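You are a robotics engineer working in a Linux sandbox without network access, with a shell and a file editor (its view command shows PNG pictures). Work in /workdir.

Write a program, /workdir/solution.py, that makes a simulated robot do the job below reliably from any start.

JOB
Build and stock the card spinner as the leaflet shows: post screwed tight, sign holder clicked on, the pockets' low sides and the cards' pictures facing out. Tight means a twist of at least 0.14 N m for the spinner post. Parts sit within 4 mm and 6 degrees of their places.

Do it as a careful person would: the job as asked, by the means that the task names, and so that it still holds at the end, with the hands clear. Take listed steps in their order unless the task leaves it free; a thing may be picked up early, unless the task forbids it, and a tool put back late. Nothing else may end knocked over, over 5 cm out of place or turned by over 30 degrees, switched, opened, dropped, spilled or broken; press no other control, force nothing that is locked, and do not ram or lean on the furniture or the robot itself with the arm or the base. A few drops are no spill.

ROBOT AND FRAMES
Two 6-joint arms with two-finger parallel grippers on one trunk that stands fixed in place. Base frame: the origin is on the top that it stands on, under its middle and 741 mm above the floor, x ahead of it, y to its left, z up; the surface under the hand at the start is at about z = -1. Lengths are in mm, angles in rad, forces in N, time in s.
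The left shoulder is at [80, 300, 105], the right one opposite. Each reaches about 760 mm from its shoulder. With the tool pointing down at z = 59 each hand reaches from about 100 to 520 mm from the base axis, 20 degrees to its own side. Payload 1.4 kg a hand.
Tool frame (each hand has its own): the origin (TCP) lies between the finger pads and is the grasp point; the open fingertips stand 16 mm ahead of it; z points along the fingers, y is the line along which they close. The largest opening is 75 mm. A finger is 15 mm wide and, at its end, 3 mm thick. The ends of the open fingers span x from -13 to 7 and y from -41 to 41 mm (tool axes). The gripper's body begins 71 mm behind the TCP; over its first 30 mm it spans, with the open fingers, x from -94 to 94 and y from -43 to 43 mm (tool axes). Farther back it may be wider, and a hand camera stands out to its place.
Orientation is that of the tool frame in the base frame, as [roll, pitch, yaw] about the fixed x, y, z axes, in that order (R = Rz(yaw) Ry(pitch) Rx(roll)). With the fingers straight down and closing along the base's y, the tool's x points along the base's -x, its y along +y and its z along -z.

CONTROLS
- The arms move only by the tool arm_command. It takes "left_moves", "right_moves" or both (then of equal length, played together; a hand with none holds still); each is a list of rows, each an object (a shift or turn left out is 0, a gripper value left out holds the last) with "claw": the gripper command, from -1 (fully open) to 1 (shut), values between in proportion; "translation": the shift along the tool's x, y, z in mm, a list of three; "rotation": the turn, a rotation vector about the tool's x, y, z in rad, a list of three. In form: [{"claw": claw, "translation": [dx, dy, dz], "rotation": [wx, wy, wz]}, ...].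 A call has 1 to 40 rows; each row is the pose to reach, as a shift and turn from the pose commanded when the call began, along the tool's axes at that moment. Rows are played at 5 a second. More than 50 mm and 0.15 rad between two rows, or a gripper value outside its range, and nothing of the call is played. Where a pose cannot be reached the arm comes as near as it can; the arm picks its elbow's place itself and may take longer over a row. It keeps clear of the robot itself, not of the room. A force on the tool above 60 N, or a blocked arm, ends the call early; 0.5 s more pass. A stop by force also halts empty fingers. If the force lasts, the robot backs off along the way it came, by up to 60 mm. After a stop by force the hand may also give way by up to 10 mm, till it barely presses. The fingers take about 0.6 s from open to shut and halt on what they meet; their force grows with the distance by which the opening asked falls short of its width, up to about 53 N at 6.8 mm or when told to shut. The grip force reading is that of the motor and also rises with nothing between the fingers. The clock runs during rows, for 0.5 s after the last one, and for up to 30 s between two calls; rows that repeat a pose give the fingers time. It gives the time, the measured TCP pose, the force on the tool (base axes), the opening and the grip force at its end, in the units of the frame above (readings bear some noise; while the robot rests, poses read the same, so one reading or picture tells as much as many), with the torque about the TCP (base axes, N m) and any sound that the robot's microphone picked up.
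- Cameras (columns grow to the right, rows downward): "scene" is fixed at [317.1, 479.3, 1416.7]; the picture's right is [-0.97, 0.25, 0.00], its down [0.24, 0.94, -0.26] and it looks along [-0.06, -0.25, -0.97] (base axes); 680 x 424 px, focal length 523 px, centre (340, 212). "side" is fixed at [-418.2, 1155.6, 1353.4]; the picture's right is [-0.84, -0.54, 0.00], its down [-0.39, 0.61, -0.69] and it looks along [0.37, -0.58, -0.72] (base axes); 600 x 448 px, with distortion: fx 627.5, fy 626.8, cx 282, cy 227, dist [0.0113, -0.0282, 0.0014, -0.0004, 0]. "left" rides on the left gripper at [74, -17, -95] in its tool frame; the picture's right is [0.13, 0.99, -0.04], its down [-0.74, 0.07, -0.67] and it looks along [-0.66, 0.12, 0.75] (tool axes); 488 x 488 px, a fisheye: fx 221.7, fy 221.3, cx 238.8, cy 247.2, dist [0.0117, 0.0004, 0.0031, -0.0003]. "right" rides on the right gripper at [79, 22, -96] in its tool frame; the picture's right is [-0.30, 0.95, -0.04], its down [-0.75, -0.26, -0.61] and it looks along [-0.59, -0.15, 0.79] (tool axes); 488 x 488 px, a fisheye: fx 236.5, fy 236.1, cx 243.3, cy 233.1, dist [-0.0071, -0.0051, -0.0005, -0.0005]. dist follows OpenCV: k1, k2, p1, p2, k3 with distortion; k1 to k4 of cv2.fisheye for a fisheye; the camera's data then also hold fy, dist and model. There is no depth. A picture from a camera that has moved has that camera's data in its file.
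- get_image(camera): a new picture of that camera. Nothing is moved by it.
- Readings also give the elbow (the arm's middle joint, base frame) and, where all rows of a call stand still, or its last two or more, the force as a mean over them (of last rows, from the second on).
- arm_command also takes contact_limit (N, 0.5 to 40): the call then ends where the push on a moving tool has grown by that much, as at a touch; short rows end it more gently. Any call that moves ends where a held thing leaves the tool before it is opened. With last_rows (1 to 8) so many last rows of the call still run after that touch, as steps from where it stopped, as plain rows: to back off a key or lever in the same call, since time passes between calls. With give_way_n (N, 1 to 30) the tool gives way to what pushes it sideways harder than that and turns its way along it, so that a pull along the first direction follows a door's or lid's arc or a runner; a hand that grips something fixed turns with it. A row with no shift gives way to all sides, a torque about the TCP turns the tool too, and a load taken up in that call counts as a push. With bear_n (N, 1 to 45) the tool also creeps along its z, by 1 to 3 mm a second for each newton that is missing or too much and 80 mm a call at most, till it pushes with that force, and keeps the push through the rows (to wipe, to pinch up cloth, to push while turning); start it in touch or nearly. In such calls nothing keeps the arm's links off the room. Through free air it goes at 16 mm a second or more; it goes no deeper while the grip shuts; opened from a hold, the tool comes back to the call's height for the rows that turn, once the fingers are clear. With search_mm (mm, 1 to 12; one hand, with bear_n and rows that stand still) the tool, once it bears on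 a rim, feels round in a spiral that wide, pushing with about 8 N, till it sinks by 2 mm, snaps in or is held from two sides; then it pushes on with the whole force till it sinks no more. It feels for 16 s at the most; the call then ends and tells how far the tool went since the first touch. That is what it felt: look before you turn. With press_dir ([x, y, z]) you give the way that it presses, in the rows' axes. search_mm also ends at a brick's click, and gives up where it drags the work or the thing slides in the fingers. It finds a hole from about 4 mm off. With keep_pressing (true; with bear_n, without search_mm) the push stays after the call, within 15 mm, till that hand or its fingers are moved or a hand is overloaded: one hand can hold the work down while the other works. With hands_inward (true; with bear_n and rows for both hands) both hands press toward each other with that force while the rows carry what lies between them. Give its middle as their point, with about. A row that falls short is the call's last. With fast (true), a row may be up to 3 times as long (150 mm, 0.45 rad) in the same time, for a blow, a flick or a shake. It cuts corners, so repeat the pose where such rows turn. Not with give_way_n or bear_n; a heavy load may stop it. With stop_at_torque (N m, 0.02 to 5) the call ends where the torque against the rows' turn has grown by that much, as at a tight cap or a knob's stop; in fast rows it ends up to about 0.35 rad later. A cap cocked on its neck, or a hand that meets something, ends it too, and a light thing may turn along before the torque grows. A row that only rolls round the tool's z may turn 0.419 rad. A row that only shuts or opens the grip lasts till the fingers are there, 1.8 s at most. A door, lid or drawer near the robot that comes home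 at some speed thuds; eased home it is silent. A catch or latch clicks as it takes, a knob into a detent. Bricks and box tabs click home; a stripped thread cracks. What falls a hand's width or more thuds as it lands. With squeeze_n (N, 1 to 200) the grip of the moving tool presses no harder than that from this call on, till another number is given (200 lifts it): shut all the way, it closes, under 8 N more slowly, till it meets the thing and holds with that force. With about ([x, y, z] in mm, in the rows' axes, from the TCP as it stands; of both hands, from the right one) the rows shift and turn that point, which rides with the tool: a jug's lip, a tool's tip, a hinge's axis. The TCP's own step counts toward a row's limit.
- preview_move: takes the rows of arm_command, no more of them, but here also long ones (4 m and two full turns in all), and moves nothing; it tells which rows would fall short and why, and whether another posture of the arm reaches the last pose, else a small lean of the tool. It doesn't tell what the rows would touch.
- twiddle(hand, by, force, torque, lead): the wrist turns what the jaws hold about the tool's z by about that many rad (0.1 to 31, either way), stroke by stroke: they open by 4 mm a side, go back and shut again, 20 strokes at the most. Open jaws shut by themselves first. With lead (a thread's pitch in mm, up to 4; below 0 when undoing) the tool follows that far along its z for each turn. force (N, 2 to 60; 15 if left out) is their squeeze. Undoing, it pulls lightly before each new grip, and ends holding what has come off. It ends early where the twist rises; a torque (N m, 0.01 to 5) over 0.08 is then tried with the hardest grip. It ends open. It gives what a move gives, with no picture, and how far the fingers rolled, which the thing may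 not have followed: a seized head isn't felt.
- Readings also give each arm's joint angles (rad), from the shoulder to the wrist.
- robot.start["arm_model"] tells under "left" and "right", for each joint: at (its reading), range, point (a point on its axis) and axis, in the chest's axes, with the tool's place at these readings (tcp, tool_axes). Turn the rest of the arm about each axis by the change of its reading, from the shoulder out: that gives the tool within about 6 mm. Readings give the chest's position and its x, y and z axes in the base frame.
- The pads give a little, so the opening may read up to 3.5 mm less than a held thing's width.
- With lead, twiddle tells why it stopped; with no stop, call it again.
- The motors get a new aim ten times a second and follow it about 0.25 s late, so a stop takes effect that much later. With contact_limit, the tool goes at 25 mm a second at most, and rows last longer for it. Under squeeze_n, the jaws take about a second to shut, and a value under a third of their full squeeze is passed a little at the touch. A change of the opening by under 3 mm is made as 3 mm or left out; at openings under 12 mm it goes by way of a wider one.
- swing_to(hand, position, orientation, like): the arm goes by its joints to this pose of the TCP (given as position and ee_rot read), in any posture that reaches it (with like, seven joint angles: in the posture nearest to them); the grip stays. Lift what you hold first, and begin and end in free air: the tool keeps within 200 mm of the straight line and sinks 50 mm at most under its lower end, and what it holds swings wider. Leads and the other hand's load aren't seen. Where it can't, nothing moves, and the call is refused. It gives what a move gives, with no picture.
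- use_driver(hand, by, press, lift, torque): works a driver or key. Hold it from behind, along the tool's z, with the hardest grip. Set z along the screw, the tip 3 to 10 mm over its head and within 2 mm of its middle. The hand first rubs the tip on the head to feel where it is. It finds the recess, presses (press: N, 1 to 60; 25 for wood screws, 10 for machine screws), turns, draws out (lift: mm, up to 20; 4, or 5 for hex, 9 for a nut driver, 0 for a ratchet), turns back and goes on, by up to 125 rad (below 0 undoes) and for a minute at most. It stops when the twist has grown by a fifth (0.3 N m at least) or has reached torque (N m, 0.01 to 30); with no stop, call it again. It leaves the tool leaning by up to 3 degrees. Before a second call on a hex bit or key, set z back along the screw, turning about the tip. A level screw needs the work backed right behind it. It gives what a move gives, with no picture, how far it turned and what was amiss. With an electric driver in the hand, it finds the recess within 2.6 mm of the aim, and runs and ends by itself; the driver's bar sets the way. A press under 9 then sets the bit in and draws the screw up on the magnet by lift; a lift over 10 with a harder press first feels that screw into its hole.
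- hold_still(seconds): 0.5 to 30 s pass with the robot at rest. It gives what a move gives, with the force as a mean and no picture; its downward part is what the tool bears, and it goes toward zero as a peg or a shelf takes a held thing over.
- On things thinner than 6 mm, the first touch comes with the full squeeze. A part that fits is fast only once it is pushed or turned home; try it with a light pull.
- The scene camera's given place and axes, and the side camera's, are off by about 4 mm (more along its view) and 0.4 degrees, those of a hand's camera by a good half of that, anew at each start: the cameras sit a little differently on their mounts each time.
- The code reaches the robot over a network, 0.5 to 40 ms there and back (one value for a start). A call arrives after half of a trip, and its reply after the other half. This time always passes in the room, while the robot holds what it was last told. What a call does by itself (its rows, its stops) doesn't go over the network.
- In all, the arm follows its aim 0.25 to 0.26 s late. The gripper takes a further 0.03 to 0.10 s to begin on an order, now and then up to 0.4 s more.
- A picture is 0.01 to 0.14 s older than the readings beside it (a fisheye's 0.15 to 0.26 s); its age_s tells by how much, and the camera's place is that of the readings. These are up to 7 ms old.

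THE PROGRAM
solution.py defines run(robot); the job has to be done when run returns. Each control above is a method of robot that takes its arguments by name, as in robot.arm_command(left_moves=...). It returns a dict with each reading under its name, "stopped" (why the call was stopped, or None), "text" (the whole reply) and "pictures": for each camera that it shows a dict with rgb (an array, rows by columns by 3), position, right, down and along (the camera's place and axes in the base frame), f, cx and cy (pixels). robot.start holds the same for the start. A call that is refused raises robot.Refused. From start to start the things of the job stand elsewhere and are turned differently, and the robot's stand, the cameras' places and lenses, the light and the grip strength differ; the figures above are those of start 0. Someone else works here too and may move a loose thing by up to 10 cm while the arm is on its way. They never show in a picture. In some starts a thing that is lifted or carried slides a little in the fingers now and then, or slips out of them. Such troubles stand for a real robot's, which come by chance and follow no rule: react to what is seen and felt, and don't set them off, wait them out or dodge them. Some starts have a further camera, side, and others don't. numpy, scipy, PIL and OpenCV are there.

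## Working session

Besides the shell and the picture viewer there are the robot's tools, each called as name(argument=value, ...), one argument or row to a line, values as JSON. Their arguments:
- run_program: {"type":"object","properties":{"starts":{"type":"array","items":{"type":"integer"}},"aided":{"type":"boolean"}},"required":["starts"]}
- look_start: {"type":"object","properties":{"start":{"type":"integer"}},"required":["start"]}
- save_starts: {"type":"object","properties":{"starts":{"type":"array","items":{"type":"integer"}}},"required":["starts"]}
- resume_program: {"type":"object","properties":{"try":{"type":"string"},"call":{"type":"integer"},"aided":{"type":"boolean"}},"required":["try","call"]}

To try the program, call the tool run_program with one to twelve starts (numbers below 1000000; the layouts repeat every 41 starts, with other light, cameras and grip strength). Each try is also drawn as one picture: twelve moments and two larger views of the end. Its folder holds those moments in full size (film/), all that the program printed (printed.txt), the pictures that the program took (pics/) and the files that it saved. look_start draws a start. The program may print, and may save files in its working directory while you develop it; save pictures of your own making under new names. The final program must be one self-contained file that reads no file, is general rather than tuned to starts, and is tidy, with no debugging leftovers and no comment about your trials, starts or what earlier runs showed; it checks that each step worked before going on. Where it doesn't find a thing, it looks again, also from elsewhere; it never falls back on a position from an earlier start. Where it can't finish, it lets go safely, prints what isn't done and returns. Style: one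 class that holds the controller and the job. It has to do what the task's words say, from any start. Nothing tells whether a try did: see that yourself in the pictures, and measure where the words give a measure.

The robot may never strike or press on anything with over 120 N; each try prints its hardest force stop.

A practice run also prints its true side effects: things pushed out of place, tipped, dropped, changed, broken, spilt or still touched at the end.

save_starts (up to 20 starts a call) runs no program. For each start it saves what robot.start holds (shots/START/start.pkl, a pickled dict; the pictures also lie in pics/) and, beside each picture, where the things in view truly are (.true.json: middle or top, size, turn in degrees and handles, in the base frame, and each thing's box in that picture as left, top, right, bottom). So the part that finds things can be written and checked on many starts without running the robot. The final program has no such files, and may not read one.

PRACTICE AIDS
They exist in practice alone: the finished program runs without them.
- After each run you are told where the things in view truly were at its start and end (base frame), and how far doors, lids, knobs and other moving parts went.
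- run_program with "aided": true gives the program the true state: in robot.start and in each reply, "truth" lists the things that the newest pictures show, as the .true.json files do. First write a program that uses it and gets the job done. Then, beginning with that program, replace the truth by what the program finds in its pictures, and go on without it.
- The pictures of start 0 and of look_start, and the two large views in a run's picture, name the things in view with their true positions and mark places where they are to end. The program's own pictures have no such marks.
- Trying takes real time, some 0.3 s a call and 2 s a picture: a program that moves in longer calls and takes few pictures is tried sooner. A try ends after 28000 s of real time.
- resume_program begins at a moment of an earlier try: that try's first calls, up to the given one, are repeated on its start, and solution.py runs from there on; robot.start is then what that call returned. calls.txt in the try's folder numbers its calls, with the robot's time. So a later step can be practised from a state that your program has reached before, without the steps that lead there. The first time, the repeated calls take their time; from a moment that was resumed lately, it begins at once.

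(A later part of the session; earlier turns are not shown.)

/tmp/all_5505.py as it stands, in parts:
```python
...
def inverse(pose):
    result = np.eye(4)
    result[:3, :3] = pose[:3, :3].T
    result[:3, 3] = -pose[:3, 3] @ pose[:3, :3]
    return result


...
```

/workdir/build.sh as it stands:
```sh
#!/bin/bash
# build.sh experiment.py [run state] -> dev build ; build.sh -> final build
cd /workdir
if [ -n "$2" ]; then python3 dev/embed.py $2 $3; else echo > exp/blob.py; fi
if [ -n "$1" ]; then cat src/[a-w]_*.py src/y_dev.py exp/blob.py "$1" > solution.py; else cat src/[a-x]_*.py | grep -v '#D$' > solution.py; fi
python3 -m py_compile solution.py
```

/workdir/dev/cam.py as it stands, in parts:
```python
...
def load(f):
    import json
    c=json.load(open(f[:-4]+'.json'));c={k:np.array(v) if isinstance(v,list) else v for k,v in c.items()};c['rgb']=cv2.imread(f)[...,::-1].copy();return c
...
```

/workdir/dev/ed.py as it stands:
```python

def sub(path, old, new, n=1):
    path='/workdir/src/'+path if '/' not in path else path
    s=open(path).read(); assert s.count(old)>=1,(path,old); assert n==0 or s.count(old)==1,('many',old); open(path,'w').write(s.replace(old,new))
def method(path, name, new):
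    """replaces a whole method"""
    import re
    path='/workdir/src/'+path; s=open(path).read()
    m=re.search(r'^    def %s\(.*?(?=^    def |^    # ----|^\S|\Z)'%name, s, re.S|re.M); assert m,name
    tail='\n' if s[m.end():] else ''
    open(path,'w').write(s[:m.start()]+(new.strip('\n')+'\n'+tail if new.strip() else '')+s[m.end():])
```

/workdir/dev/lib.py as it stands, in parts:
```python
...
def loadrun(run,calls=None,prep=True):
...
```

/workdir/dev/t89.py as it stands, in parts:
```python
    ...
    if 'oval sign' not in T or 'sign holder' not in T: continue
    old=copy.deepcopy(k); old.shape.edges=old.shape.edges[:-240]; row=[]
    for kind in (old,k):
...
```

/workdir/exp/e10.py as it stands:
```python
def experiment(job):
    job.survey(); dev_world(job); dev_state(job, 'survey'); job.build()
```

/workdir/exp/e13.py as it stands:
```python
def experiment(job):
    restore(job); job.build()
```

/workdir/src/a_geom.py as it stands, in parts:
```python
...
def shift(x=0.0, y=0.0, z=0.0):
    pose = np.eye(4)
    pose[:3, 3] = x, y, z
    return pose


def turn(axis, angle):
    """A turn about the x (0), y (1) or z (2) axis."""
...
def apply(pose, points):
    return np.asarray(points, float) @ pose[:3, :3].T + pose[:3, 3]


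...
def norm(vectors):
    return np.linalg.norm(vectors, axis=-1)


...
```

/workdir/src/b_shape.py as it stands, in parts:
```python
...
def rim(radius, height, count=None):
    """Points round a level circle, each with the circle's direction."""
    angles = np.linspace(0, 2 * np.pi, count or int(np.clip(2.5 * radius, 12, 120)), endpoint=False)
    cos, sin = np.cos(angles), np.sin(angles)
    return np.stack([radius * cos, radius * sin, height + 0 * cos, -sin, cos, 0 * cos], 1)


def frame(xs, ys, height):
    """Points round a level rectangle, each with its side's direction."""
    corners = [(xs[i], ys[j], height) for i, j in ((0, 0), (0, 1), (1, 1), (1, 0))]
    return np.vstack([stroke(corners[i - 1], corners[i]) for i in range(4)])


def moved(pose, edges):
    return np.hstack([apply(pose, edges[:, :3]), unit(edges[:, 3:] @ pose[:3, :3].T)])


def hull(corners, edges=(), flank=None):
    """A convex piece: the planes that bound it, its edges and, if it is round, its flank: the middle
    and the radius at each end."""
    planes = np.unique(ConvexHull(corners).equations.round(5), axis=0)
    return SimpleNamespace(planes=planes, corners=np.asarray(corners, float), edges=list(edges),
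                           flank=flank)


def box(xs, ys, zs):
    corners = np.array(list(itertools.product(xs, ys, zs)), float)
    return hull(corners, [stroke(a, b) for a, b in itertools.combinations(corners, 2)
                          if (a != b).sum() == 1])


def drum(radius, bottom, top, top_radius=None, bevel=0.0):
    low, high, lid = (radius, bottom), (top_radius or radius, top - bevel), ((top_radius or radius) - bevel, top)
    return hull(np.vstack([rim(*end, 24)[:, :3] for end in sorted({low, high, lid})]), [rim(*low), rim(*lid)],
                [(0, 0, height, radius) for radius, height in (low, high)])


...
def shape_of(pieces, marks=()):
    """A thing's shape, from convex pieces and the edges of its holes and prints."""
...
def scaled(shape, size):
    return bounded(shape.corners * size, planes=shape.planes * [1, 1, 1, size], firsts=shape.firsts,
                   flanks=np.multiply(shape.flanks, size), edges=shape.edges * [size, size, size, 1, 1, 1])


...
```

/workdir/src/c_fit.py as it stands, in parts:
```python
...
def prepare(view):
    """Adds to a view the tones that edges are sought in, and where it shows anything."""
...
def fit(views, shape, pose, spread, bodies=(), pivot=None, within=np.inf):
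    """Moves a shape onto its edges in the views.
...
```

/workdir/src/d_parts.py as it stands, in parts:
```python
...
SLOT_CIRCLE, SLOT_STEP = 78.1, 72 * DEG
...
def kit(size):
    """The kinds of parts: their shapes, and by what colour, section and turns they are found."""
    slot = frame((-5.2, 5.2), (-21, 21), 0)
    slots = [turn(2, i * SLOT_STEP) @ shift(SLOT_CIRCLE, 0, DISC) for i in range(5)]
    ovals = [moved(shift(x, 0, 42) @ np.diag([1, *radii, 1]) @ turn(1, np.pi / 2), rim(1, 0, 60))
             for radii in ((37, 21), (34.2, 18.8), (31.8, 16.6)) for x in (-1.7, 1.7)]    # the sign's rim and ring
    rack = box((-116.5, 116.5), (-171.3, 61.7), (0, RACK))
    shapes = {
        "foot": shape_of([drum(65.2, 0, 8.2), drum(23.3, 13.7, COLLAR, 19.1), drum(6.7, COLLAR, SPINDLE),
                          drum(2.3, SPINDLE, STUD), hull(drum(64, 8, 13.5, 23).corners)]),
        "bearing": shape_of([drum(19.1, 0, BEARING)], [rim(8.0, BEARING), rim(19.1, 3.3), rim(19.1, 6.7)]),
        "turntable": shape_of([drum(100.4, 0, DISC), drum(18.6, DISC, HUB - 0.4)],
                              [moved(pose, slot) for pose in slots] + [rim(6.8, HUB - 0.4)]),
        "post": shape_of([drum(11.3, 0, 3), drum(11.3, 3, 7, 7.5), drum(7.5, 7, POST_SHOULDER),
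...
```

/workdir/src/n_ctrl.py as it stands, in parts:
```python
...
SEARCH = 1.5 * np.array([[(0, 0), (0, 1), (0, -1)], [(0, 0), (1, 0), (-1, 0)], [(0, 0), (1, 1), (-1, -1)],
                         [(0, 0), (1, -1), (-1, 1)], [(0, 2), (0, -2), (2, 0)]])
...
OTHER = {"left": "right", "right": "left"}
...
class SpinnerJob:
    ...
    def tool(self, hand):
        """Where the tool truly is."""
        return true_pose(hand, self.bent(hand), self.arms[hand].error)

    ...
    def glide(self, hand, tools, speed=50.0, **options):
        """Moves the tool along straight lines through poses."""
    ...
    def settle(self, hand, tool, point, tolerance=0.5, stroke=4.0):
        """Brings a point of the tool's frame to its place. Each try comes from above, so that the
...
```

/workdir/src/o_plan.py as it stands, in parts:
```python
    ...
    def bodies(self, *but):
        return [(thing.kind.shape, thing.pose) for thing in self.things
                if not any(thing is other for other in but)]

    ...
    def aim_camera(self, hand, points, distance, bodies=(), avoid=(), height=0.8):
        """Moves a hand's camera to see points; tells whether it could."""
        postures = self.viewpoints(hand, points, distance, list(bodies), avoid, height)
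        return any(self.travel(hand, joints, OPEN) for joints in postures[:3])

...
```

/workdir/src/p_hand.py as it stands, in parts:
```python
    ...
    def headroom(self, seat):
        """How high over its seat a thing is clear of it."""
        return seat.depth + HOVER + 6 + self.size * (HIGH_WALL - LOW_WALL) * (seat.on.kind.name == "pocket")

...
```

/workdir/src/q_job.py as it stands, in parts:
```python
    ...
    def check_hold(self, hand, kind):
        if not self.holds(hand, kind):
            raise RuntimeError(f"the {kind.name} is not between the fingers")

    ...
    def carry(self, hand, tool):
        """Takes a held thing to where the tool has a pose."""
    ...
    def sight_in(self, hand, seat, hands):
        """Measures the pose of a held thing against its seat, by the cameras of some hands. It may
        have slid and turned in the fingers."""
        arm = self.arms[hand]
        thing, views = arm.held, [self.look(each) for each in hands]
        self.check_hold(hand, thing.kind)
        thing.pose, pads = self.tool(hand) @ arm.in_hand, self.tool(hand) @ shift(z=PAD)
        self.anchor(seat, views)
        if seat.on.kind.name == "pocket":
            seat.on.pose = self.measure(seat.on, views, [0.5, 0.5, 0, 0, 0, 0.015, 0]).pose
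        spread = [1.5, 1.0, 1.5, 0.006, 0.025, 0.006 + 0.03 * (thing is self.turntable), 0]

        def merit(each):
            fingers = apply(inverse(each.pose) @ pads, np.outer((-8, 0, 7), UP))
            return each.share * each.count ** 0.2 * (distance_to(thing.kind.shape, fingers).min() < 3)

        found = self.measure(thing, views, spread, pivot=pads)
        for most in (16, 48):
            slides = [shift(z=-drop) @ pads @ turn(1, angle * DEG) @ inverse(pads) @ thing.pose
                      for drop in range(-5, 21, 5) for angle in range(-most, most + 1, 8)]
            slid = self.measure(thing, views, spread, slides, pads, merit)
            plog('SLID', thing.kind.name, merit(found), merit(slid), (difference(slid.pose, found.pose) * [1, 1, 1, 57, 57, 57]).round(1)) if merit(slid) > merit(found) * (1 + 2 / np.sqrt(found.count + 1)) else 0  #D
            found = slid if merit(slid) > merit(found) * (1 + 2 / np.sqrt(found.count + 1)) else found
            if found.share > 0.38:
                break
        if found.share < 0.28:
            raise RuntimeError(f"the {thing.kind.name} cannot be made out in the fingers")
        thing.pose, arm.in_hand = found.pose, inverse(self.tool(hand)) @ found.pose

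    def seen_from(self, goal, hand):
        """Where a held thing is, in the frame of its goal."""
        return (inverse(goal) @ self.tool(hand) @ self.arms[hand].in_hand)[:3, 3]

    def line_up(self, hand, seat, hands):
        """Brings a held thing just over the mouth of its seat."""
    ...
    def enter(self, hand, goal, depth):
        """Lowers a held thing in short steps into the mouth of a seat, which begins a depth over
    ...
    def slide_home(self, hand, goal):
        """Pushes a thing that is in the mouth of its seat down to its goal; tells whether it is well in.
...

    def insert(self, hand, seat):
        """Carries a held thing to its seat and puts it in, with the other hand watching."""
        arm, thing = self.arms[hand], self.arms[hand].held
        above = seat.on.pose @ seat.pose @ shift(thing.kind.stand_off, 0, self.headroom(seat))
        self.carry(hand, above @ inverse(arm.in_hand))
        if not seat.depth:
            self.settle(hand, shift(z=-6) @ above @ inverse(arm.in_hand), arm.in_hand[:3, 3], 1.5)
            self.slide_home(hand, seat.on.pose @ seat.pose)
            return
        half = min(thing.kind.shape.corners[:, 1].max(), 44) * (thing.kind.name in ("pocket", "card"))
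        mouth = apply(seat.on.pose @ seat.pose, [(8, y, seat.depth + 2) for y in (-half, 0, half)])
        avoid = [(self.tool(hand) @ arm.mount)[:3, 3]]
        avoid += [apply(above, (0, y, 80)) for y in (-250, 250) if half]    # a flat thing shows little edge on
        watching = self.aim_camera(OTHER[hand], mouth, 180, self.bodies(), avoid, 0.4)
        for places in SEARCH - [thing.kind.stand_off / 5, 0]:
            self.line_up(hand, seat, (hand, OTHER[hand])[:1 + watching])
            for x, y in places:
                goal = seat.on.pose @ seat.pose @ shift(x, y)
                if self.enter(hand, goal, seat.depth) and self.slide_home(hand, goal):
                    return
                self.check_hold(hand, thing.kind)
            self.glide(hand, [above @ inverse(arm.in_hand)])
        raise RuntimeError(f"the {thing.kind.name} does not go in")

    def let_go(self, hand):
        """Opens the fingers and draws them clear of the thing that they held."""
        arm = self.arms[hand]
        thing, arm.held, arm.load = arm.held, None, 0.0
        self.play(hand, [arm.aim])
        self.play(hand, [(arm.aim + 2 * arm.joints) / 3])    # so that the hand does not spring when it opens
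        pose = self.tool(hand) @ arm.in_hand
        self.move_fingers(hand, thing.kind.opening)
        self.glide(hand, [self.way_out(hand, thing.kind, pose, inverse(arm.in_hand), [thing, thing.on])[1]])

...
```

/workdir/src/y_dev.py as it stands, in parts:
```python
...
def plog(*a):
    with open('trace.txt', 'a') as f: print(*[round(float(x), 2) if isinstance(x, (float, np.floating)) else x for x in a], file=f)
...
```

View /workdir/dev/v.png

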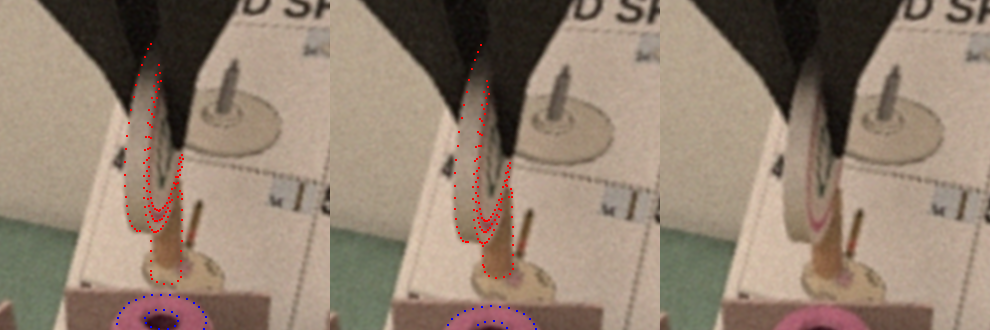

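```bash
cd /workdir/dev; cat > t92.py <<'E'
from lib import *
S=pickle.load(open('/tmp/sg.pkl','rb'))[::2]
def sign(size,inner=(31.8,16.6),outer=(34.2,18.8),rimr=(37,21),stem=4,z0=0,zc=42,th=1.7):
    ov=[moved(shift(x, 0, zc) @ np.diag([1, *r, 1]) @ turn(1, np.pi / 2), rim(1, 0, 60)) for r in (rimr,inner,outer) if r for x in (-th, th)]
    return scaled(shape_of([hull(np.vstack(ov[:2])[::2, :3], ov[:2]), drum(stem, z0, 24)], ov[2:]),size)
D=[(x,[prepare(v) for v in V]) for run,i,x,V in S if '450' not in run]
def test(**k):
    r=[]
    for x,V in D:
        s=sign(x['size'],**k)
        r.append([fit([v],s,x['pose'],[2,2,2,0.02,0.01,0.01,0]).share for v in V])
    print(k,np.mean(r,0).round(3)*100,flush=True)
B=dict(inner=(31.2,16.0),outer=None)
for k in [[{},B,dict(B,inner=(31.5,16.3)),dict(B,inner=(30.9,15.7)),dict(B,outer=(34.7,19.3)),dict(B,stem=4.4)],[dict(B,stem=3.7),dict(B,z0=-1),dict(B,th=2.3),dict(B,th=2.8),dict(B,rimr=(37.5,21.5)),dict(B,rimr=(36.5,20.5))]][int(sys.argv[1])]: test(**k)
E
export OMP_NUM_THREADS=1 OPENBLAS_NUM_THREADS=1; (python3 t92.py 0 > /tmp/a 2>&1 & python3 t92.py 1 >/tmp/b 2>&1; wait); tail -n 12 /tmp/a; tail -n 12 /tmp/b
```

```text
{} [44.6 51.9]
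{'inner': (31.2, 16.0), 'outer': None} [44.  52.7]
{'inner': (31.5, 16.3), 'outer': None} [44.9 52.3]
{'inner': (30.9, 15.7), 'outer': None} [43.4 51.6]
{'inner': (31.2, 16.0), 'outer': (34.7, 19.3)} [41.9 53.1]
{'inner': (31.2, 16.0), 'outer': None, 'stem': 4.4} [40.4 51.4]
{'inner': (31.2, 16.0), 'outer': None, 'stem': 3.7} [42.9 52.9]
{'inner': (31.2, 16.0), 'outer': None, 'z0': -1} [43.5 52. ]
{'inner': (31.2, 16.0), 'outer': None, 'th': 2.3} [57.9 54.2]
{'inner': (31.2, 16.0), 'outer': None, 'th': 2.8} [48.7 54. ]
{'inner': (31.2, 16.0), 'outer': None, 'rimr': (37.5, 21.5)} [45.  52.6]
{'inner': (31.2, 16.0), 'outer': None, 'rimr': (36.5, 20.5)} [43.  52.3]
```

```bash
cd /workdir/dev; python3 - <<'E'
s=open('t92.py').read()
s=s[:s.index('B=dict')]+'''B=dict(inner=(31.3,16.1),outer=None,th=2.3,rimr=(37.3,21.3))
for k in [[B,dict(B,th=2.15),dict(B,th=2.45),dict(B,inner=(31.7,16.1)),dict(B,inner=(31.3,16.5)),dict(B,inner=(30.9,16.1)),dict(B,inner=(31.3,15.7)),dict(B,outer=(34.6,19.2))],[dict(B,stem=3.8),dict(B,z0=1),dict(B,zc=42.7),dict(B,rimr=(38,21.3)),dict(B,rimr=(37.3,21.8)),dict(B,rimr=(37.3,20.8)),dict(B,rimr=(36.6,21.3)),dict(B,inner=None)]][int(sys.argv[1])]: test(**k)
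'''
open('t92.py','w').write(s)
E
export OMP_NUM_THREADS=1 OPENBLAS_NUM_THREADS=1; (python3 t92.py 0 > /tmp/a 2>&1 & python3 t92.py 1 >/tmp/b 2>&1; wait); tail -n 12 /tmp/a; tail -n 12 /tmp/b
```

```text
{'inner': (31.3, 16.1), 'outer': None, 'th': 2.3, 'rimr': (37.3, 21.3)} [57.4 54.2]
{'inner': (31.3, 16.1), 'outer': None, 'th': 2.15, 'rimr': (37.3, 21.3)} [58.2 54.2]
{'inner': (31.3, 16.1), 'outer': None, 'th': 2.45, 'rimr': (37.3, 21.3)} [52.9 53.9]
{'inner': (31.7, 16.1), 'outer': None, 'th': 2.3, 'rimr': (37.3, 21.3)} [57.7 54.4]
{'inner': (31.3, 16.5), 'outer': None, 'th': 2.3, 'rimr': (37.3, 21.3)} [58.1 53. ]
{'inner': (30.9, 16.1), 'outer': None, 'th': 2.3, 'rimr': (37.3, 21.3)} [56.8 52.8]
{'inner': (31.3, 15.7), 'outer': None, 'th': 2.3, 'rimr': (37.3, 21.3)} [55.7 53.9]
{'inner': (31.3, 16.1), 'outer': (34.6, 19.2), 'th': 2.3, 'rimr': (37.3, 21.3)} [52.5 55.2]
{'inner': (31.3, 16.1), 'outer': None, 'th': 2.3, 'rimr': (37.3, 21.3), 'stem': 3.8} [55.5 53.9]
{'inner': (31.3, 16.1), 'outer': None, 'th': 2.3, 'rimr': (37.3, 21.3), 'z0': 1} [56.2 54.6]
{'inner': (31.3, 16.1), 'outer': None, 'th': 2.3, 'rimr': (37.3, 21.3), 'zc': 42.7} [56. 53.]
{'inner': (31.3, 16.1), 'outer': None, 'th': 2.3, 'rimr': (38, 21.3)} [56.3 52.5]
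{'inner': (31.3, 16.1), 'outer': None, 'th': 2.3, 'rimr': (37.3, 21.8)} [55.1 53.5]
{'inner': (31.3, 16.1), 'outer': None, 'th': 2.3, 'rimr': (37.3, 20.8)} [58.  53.6]
{'inner': (31.3, 16.1), 'outer': None, 'th': 2.3, 'rimr': (36.6, 21.3)} [57.9 54.7]
{'inner': None, 'outer': None, 'th': 2.3, 'rimr': (37.3, 21.3)} [64. 51.]
```

```bash
cd /workdir && python3 - <<'E'
import sys,re; sys.path.insert(0,'/workdir/dev')
from ed import *
sub('d_parts.py','''for radii in ((37, 21), (34.2, 18.8), (31.8, 16.6)) for x in (-1.7, 1.7)]    # the sign's rim and ring''','''for radii in ((37, 21), (31.5, 16)) for x in (-2.2, 2.2)]    # the sign's rim, and its printed ring''')
E
cd dev; sed -i 's/edges\[:-240\]/edges[:-120]/' t89.py
export OMP_NUM_THREADS=1 OPENBLAS_NUM_THREADS=1; (python3 t89.py 0 > /tmp/a 2>&1 & python3 t89.py 1 >/tmp/b 2>&1; wait); tail -n 12 /tmp/a; tail -n 12 /tmp/b
```

```text
059_start450 182 [  0.49 157.    -1.73   1.17   1.55   0.52 232.    -1.09   0.59   0.39]
059_start450 186 [  0.44 161.    -5.15   6.14   0.94   0.49 231.     1.67   1.03   0.45]
059_start450 190 [  0.53 160.     2.04   1.94   1.01   0.51 233.     1.25   1.08  -0.2 ]
30 mean [  0.54 152.03   0.85   1.01   0.93   0.54 222.73   0.61   0.68   0.59] 
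min [ 0.43 52.   -5.15  0.16 -3.01  0.34 68.   -1.4   0.15 -1.69] 
max [  0.71 174.     2.04   6.14   2.05   0.69 254.     1.67   1.93   1.52]
059_start412 173 [  0.48 173.    -2.74   0.53   0.29   0.48 251.    -2.75   0.53   0.06]
059_start450 180 [  0.49 154.     0.94   1.29   1.27   0.53 230.     0.11   0.56   0.13]
059_start450 184 [  0.45 165.    -5.63   6.57   0.55   0.48 235.     1.59   1.11   0.06]
059_start450 188 [  0.52 156.     2.07   2.1    1.72   0.47 233.     1.18   1.1    0.48]
052_start349 167 [  0.48 166.     2.58   2.73  -2.39   0.44 244.     2.3    2.65  -2.01]
29 mean [  0.53 152.66   0.92   1.35   0.82   0.53 224.     0.69   0.83   0.47] 
min [ 0.37 53.   -5.63  0.36 -2.97  0.38 69.   -2.75  0.12 -2.01] 
max [  0.68 173.     2.58   6.57   1.72   0.69 251.     2.3    2.65   0.51]
```

```bash
cd /workdir && dev/seg 059_start450 1509 1545 | grep -vE "^fit|stack|anchor" | cut -c1-130 | tail -32; for r in 052 053 059; do cat runs/${r}_*/trace.txt; done | awk '/^MOVE/{if(n)print k,n; k=$2;n=0} /^PECK/{n++} END{print k,n}' | sort | uniq -c | awk '{printf "%s:%s x%s; ", $2,$3,$1}'
```

```text
 1526 l enter 2 242 397.5 242.3 lag 0.6 -1.6 -1.6 F 0 0 -1 gap 3.2 31.2
 1527 l enter 2 243 397.8 241 lag 1.5 -0.9 0.2 F 0 1 1 gap 3.2 31.7
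 1528 l enter 2 243.5 398.3 237.9 lag 1.7 -0.1 0.1 F 1 0 1 gap 3.2 31.5
 1529 l enter 2 244.3 399.1 235.7 lag 2.9 0.5 0.8 F 0 0 1 gap 3.2 31.7
 1530 l enter 2 244.1 399 234.9 lag 3.7 0.7 3 F 1 0 0 gap 3.2 31.6
 1531 l enter 2 244.5 398.9 233.8 lag 3.7 1.2 5 F 1 -1 1 gap 3.2 32.3
 1532 l enter 2 245.1 399.6 230.3 lag 4.3 1.8 4.5 F 1 0 0 gap 3.2 32.3
PECK sign -0.3 2.0 -0.3 3.4 8.2 aim 5.36 mouth 14.36
 1533 l slide_home 2 245.2 399.8 226.5 lag 4.4 2.1 4.9 F 0 2 1 gap 3.2 31.4
 1534 l slide_home 2 245.6 400 223.5 lag 5 1.9 5 F 2 0 0 gap 3.2 32.1
 1535 l slide_home 2 245.2 400.3 222 lag 4.8 1.8 3.5 F 1 2 2 gap 3.2 32.2
HOME -0.9 4.1 -0.2 2.42
 1536 l let_go<carry_out 1 246.4 400.3 221.7 lag 5.5 2.7 3.2 F 2 -1 0 gap 3.2 31.1
 1537 l let_go<carry_out 1 246.7 401.1 221.5 lag 2.3 1.3 0.9 F 0 -1 -3 gap 3.2 31.4
 1538 l move_fingers<let_go 4 246.6 400.8 221.5 lag 2.3 0.9 0.9 F 0 0 0 gap 17.1 0.1
 1539 l let_go 6 245.5 401.5 261.7 lag 1.2 -0.2 0.9 F 0 0 -2 gap 17.1 0
DONE sign 0.19 180 0.19 1.2 -0.8 4.8 -0.2 0.2 -0.9 err -43.3 -27.4 134.6 yaw 0 tilt 0.0/33 set
MISHAP the sign is not in its seat call 1543
STATE mishap1543 1543
 1544 l move_fingers<recover 4 246.5 402 262.2 lag 1.8 1 1.4 F 0 0 -2 gap 31 0.1
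 1545 r move_fingers<recover 4 267 220.8 306.4 lag 0.5 0.9 3.4 F 0 -1 -1 gap 75.1 0.1
bearing:1 x29; bearing:2 x1; card:1 x142; card:2 x2; holder:1 x27; holder:4 x1; pocket:1 x142; pocket:2 x1; pocket:4 x1; pocket:6 x1; post:1 x29; sign:1 x27; sign:13 x1; sign:15 x1; turntable:1 x26; turntable:2 x1; turntable:3 x1; turntable:4 x1; 
```

```bash
cd /workdir && python3 - <<'E'
import sys,re; sys.path.insert(0,'/workdir/dev')
from ed import *
method('q_job.py','insert','''    def insert(self, hand, seat):
        """Carries a held thing to its seat and puts it in, with the other hand watching: from another
        side in each round. If a flat thing meets the rim, it may just yield in the fingers; a look tells."""
        arm, thing = self.arms[hand], self.arms[hand].held
        above = seat.on.pose @ seat.pose @ shift(thing.kind.stand_off, 0, self.headroom(seat))
        self.carry(hand, above @ inverse(arm.in_hand))
        if not seat.depth:
            self.settle(hand, shift(z=-6) @ above @ inverse(arm.in_hand), arm.in_hand[:3, 3], 1.5)
            self.slide_home(hand, seat.on.pose @ seat.pose)
            return
        half = min(thing.kind.shape.corners[:, 1].max(), 44) * (thing.kind.name in ("pocket", "card"))
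        mouth = apply(seat.on.pose @ seat.pose, [(8, y, seat.depth + 2) for y in (-half, 0, half)])
        avoid = [apply(above, (0, y, 80)) for y in (-250, 250) if thing.kind.loose]    # it shows little edge on
        hands, doubtful = [hand], False
        for places in SEARCH - [thing.kind.stand_off / 5, 0]:
            avoid.append((self.tool(hands[-1]) @ self.arms[hands[-1]].mount)[:3, 3])
            if self.aim_camera(OTHER[hand], mouth, 180, self.bodies(), avoid, 0.4):
                hands = [hand, OTHER[hand]]
            self.line_up(hand, seat, hands)
            for x, y in places:
                goal = seat.on.pose @ seat.pose @ shift(x, y)
                if self.enter(hand, goal, seat.depth) and self.slide_home(hand, goal):
                    if doubtful:
                        self.sight_in(hand, seat, hands)
                        plog('DOUBT', self.seen_from(goal, hand).round(1))  #D
                    if not doubtful or norm(self.seen_from(goal, hand)) < 7:
                        return
                    break
                self.check_hold(hand, thing.kind)
                doubtful = thing.kind.loose
            self.glide(hand, [shift(z=self.headroom(seat) - self.seen_from(goal, hand)[2]) @ self.tool(hand)])
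        raise RuntimeError(f"the {thing.kind.name} does not go in")
''')
sub('q_job.py','for drop in range(-5, 21, 5)','for drop in range(-10, 21, 5)')
E
grep -n "def measure" -A12 src/o_plan.py | cut -c1-140; ./build.sh exp/e13.py 059_start450 mishap1330
```

```text
198:    def measure(self, thing, views, spread, poses=None, pivot=None, merit=lambda found: found.share):
199-        """The best fit of a thing in the nearest views, starting from its pose or from several."""
200-        views = sorted(views, key=lambda view: norm(view.pose[:3, 3] - thing.pose[:3, 3]))[:14]
201-        found = [fit(views, thing.kind.shape, pose, spread, self.bodies(thing), pivot)
202-                 for pose in poses or [thing.pose]]
203-        dev_fit(self, thing, views, spread, found, pivot)  #D
204-        return max(found, key=merit)
205-
206-    def ground(self, thing, views):
207-        """Measures a loose, upright thing afresh as standing on the top or the board, if it nearly does."""
208-        drops = thing.pose[2, 3] - np.array([self.floor, self.board.pose[2, 3]])
209-        poses = [shift(z=-drop) @ thing.pose for drop in drops if abs(drop) < 5]
210-        if poses and lean(thing.pose) < DEG:
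059_start450 call 1330
```

resume_program(
  try="059_start450",
  call=1330,
  aided=true,
)

```text
start 450: the program ran to its end; ended at 2235 s after 34 calls; force stops 0; side effects: none; picture: runs/060_start450/film.png
truly, at the start (base frame, mm): thrust bearing middle [49.0, 505.0, 8.0], turned -131.0 degrees; spinner turntable middle [70.0, 656.0, 21.0], turned 165.0 degrees; oval sign middle [194.0, 572.0, 33.0], turned -59.0 degrees; card pocket middle [146.0, 147.0, 35.0], turned 106.0 degrees; sleeved greeting middle [178.0, 47.0, 66.0], turned -74.0 degrees; card pocket middle [188.0, 158.0, 35.0], turned 106.0 degrees; sleeved greeting middle [219.0, 59.0, 66.0], turned -74.0 degrees; card pocket middle [229.0, 170.0, 35.0], turned -73.0 degrees; sleeved greeting middle [261.0, 71.0, 66.0], turned -74.0 degrees; card pocket middle [270.0, 182.0, 35.0], turned 106.0 degrees; sleeved greeting middle [302.0, 82.0, 66.0], turned -74.0 degrees; card pocket middle [312.0, 194.0, 35.0], turned 106.0 degrees; sleeved greeting middle [343.0, 94.0, 66.0], turned -74.0 degrees; spinner post middle [123.0, 553.0, 57.0], turned 46.0 degrees; sign holder middle [97.0, 524.0, 17.0], turned 11.0 degrees; card spinner leaflet middle [446.0, 366.0, 128.0], turned -82.0 degrees
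truly, at the end (base frame, mm): thrust bearing middle [247.0, 396.0, 19.0], turned -53.0 degrees; spinner turntable middle [247.0, 396.0, 41.0], turned 126.0 degrees; oval sign middle [247.0, 396.0, 204.0], turned -150.0 degrees; card pocket middle [306.0, 353.0, 62.0], turned 53.0 degrees; sleeved greeting middle [308.0, 353.0, 96.0], turned 53.0 degrees; card pocket middle [224.0, 328.0, 62.0], turned -19.0 degrees; sleeved greeting middle [223.0, 325.0, 96.0], turned -19.0 degrees; card pocket middle [306.0, 439.0, 62.0], turned 125.0 degrees; sleeved greeting middle [172.0, 397.0, 96.0], turned -90.0 degrees; card pocket middle [226.0, 465.0, 62.0], turned -162.0 degrees; sleeved greeting middle [305.0, 439.0, 96.0], turned 125.0 degrees; card pocket middle [175.0, 397.0, 62.0], turned -90.0 degrees; sleeved greeting middle [226.0, 467.0, 96.0], turned -162.0 degrees; spinner post middle [247.0, 396.0, 117.0], turned 171.0 degrees; sign holder middle [247.0, 396.0, 176.0], turned -47.0 degrees; tea towel middle [295.0, -210.0, 16.0], its own corners [[330.0, -333.0, -4.0], [343.0, -185.0, -3.0], [245.0, -128.0, -4.0], [221.0, -301.0, -4.0]], 22% lying open
The spinner is built and stocked.
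```

```bash
cd /workdir && dev/tt 060_start450 "MOVE|SLID|PECK|HOME|DONE|DOUBT|MISHAP" 150; for s in 438 450; do grep -B32 "MISHAP the bearing" runs/059_start$s/trace.txt | grep -E "MOVE|REFIT|take_hold|lift|LIFT|travel|MISHAP|PECK|HOME|SLID" | sed 's/  */ /g' | cut -c1-130 | tail -9; done
```

```text
MOVE sign left 1.35 to holder pitch 39 -0. 4. 39. swivel 0 call 1331 t 2179.9
SLID sign 1.17 1.51 7.4 4.9 0.4 3.8 -6.8 -0.1
PECK sign -0.0 0.2 0.1 -0.6 5.9 aim 5.36 mouth 14.36
HOME 0.2 -0.3 -0.6 2.42
DONE sign 0.43 276 0.47 0.2 0.2 -0.4 0.3 -0.4 -0. err -4.7 1.8 1. yaw -0 tilt 0.0/0 set
REFIT bearing 0.46 131 0.34
 123 r glide<take_hold 4 [198.3 95. 22.3] lag [-0.2 -0.7 1.1] F [1 1 0] Tz 0.04 gap 53.9 0.0 t 242.2
 126 r move_fingers<take_hold 4 [198.4 96.2 14.9] lag [-0.3 0.3 1. ] F [ 0 0 -1] Tz -0.04 gap 34.8 36.5 t 247.1
 127 r glide<lift 5 [198.2 95. 27.4] lag [-0.4 -1.3 -4.4] F [-1 -1 -2] Tz 0.02 gap 34.8 36.6 t 248.6
LIFT bearing [0.7 1.2 7.6] [ 0.6 0.1 -3.2]
 128 r glide<lift 2 [198.8 96.6 35. ] lag [-0.3 -0.3 -4.3] F [0 0 0] Tz 0.01 gap 34.8 37.3 t 249.5
LIFT bearing [ 0.2 -0.4 -0.1] [1. 0.8 4.4]
 129 r follow<travel 13 [228.5 84.1 80.9] lag [-150.8 132.5 -18.5] F [0 0 0] Tz -0.01 gap 0.0 31.5 t 252.7 stopped in row 5 (right
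MISHAP the bearing is not between the fingers call 130
MOVE bearing left 0.01 to foot pitch 0 [ 0. 0. 11.] swivel 0 call 107 t 190.4
 108 l follow<travel 21 [ 43.4 505.8 45.2] lag [-1. 0.1 1.4] F [1 1 1] Tz -0.03 gap 51.9 0.1 t 218.5
REFIT bearing 0.56 116 0.6
 112 l glide<take_hold 4 [ 43.1 506.5 28.5] lag [-0.8 0.5 1.4] F [-1 0 2] Tz 0.02 gap 51.9 0.0 t 222.8
 114 l move_fingers<take_hold 4 [ 44.2 506.3 24.3] lag [0.3 0.3 1.1] F [1 1 2] Tz -0.02 gap 33.9 37.0 t 226.0
 115 l glide<lift 6 [ 44.6 505.5 42. ] lag [ 0.9 -0.2 -2.3] F [-1 0 -1] Tz 0.02 gap 33.9 37.3 t 227.8
LIFT bearing [-0.5 0.5 2.2] [0. 0. 0.]
 116 l follow<travel 20 [196.1 446. 129.1] lag [-46.5 50.3 23.5] F [1 2 0] Tz 0.0 gap 0.0 0.0 t 231.6 heard: thud stopped in row 1
MISHAP the bearing is not between the fingers call 117
```

```bash
cd /workdir/dev && cat > t93.py <<'E'
from lib import *
import re
src=open('/workdir/src/d_parts.py').read()
P={'bearing':('shape_of([drum(r, 0, h)], [rim(b, h), rim(r, 3.3), rim(r, 6.7)])',dict(r=19.1,h=10,b=8)),
'turntable':('shape_of([drum(R, 0, d), drum(r, d, h)],[moved(turn(2, i * SLOT_STEP) @ shift(c, 0, d), frame((-w, w), (-l, l), 0)) for i in range(5)] + [rim(b, h)])',dict(R=100.4,d=15.5,r=18.6,h=37.6,c=78.1,w=5.2,l=21,b=6.8)),
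'post':('shape_of([drum(R, 0, 3), drum(R, 3, k, r), drum(r, k, s), drum(t, s, h)])',dict(R=11.3,k=7,r=7.5,s=107.5,t=5.8,h=115.5)),
'holder':('shape_of([drum(r, z, h, bevel=1.5)], [rim(b, h)])',dict(r=13.3,z=0.6,h=28,b=4.5)),
'pocket':('shape_of([box((-t, -i), (-w, w), (0, H)), box((-i, t), (-w, w), (0, L)), box((-a, a), (-b, b), (-T, 0))],[frame((-i, i), (-v, v), L)])',dict(t=6.3,i=3.1,w=47.7,H=62.6,L=32.6,a=4,b=19.5,T=11,v=44.6)),
'card':('shape_of([box((-t, t), (-w, w), (0, h))])',dict(t=1.5,w=43.7,h=119.5))}
names=sys.argv[1:];D={n:[] for n in names}
for run in sorted(glob.glob('/workdir/runs/059_*')+glob.glob('/workdir/runs/053_*')):
    run=os.path.basename(run);X=pickle.load(open(f'/workdir/runs/{run}/log.pkl','rb'))['extra']
    for n in names:
        x=[x for x in X if x['name']==n and len(x['calls'])==2 and x['pivot'] is not None]
        if x:
            x=x[0];d=loadrun(run,calls=(min(x['calls']),max(x['calls'])));D[n].append((x,[d['by'][c] for c in x['calls']]))
for n in names:
    def test(k):
        s0=eval(P[n][0],{**globals(),**k});r=[]
        for x,V in D[n]:
            s=scaled(s0,x['size']);r.append([fit([v],s,x['pose'],[1,1,1,0.01,0.01,0.01,0]).share for v in V])
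        return 100*np.mean(r)
    k=P[n][1];b=test(k)
    print(n,'%.1f'%b,'; '.join('%s=%s %+.1f %+.1f'%(p,k[p],test({**k,p:k[p]-0.4})-b,test({**k,p:k[p]+0.4})-b) for p in k),flush=True)
E
export OMP_NUM_THREADS=1 OPENBLAS_NUM_THREADS=1; (timeout 560 python3 t93.py bearing turntable card > /tmp/a 2>&1 & timeout 560 python3 t93.py post holder pocket >/tmp/b 2>&1; wait); tail -n 12 /tmp/a; tail -n 12 /tmp/b
```

```text
bearing 55.4 r=19.1 +1.7 -4.9; h=10 +1.2 -3.3; b=8 -0.5 +0.5
turntable 69.5 R=100.4 -0.3 -0.9; d=15.5 +1.6 -1.2; r=18.6 -1.8 -0.2; h=37.6 +0.3 +0.2; c=78.1 -1.7 -0.4; w=5.2 -4.4 +1.6; l=21 -0.7 +0.6; b=6.8 +0.1 -0.2
card 63.0 t=1.5 -9.2 -5.6; w=43.7 +0.9 -1.6; h=119.5 -0.5 +0.1
post 67.1 R=11.3 +1.4 -4.6; k=7 +0.5 -0.5; r=7.5 -7.9 +2.8; s=107.5 -0.6 -0.0; t=5.8 +0.1 -0.8; h=115.5 +0.0 -0.6
holder 60.3 r=13.3 -1.4 -4.9; z=0.6 -0.3 -1.5; h=28 -1.1 -1.0; b=4.5 -0.2 +0.4
pocket 64.8 t=6.3 -0.9 -6.1; i=3.1 +2.8 -2.4; w=47.7 -1.4 +0.2; H=62.6 +1.0 -0.9; L=32.6 +0.2 -0.1; a=4 -0.0 +0.1; b=19.5 -0.4 +0.5; T=11 +0.1 -0.3; v=44.6 +0.3 -0.1
```

```bash
cd /workdir && ./build.sh exp/e10.py && wc -l solution.py
```

```text
2135 solution.py
```

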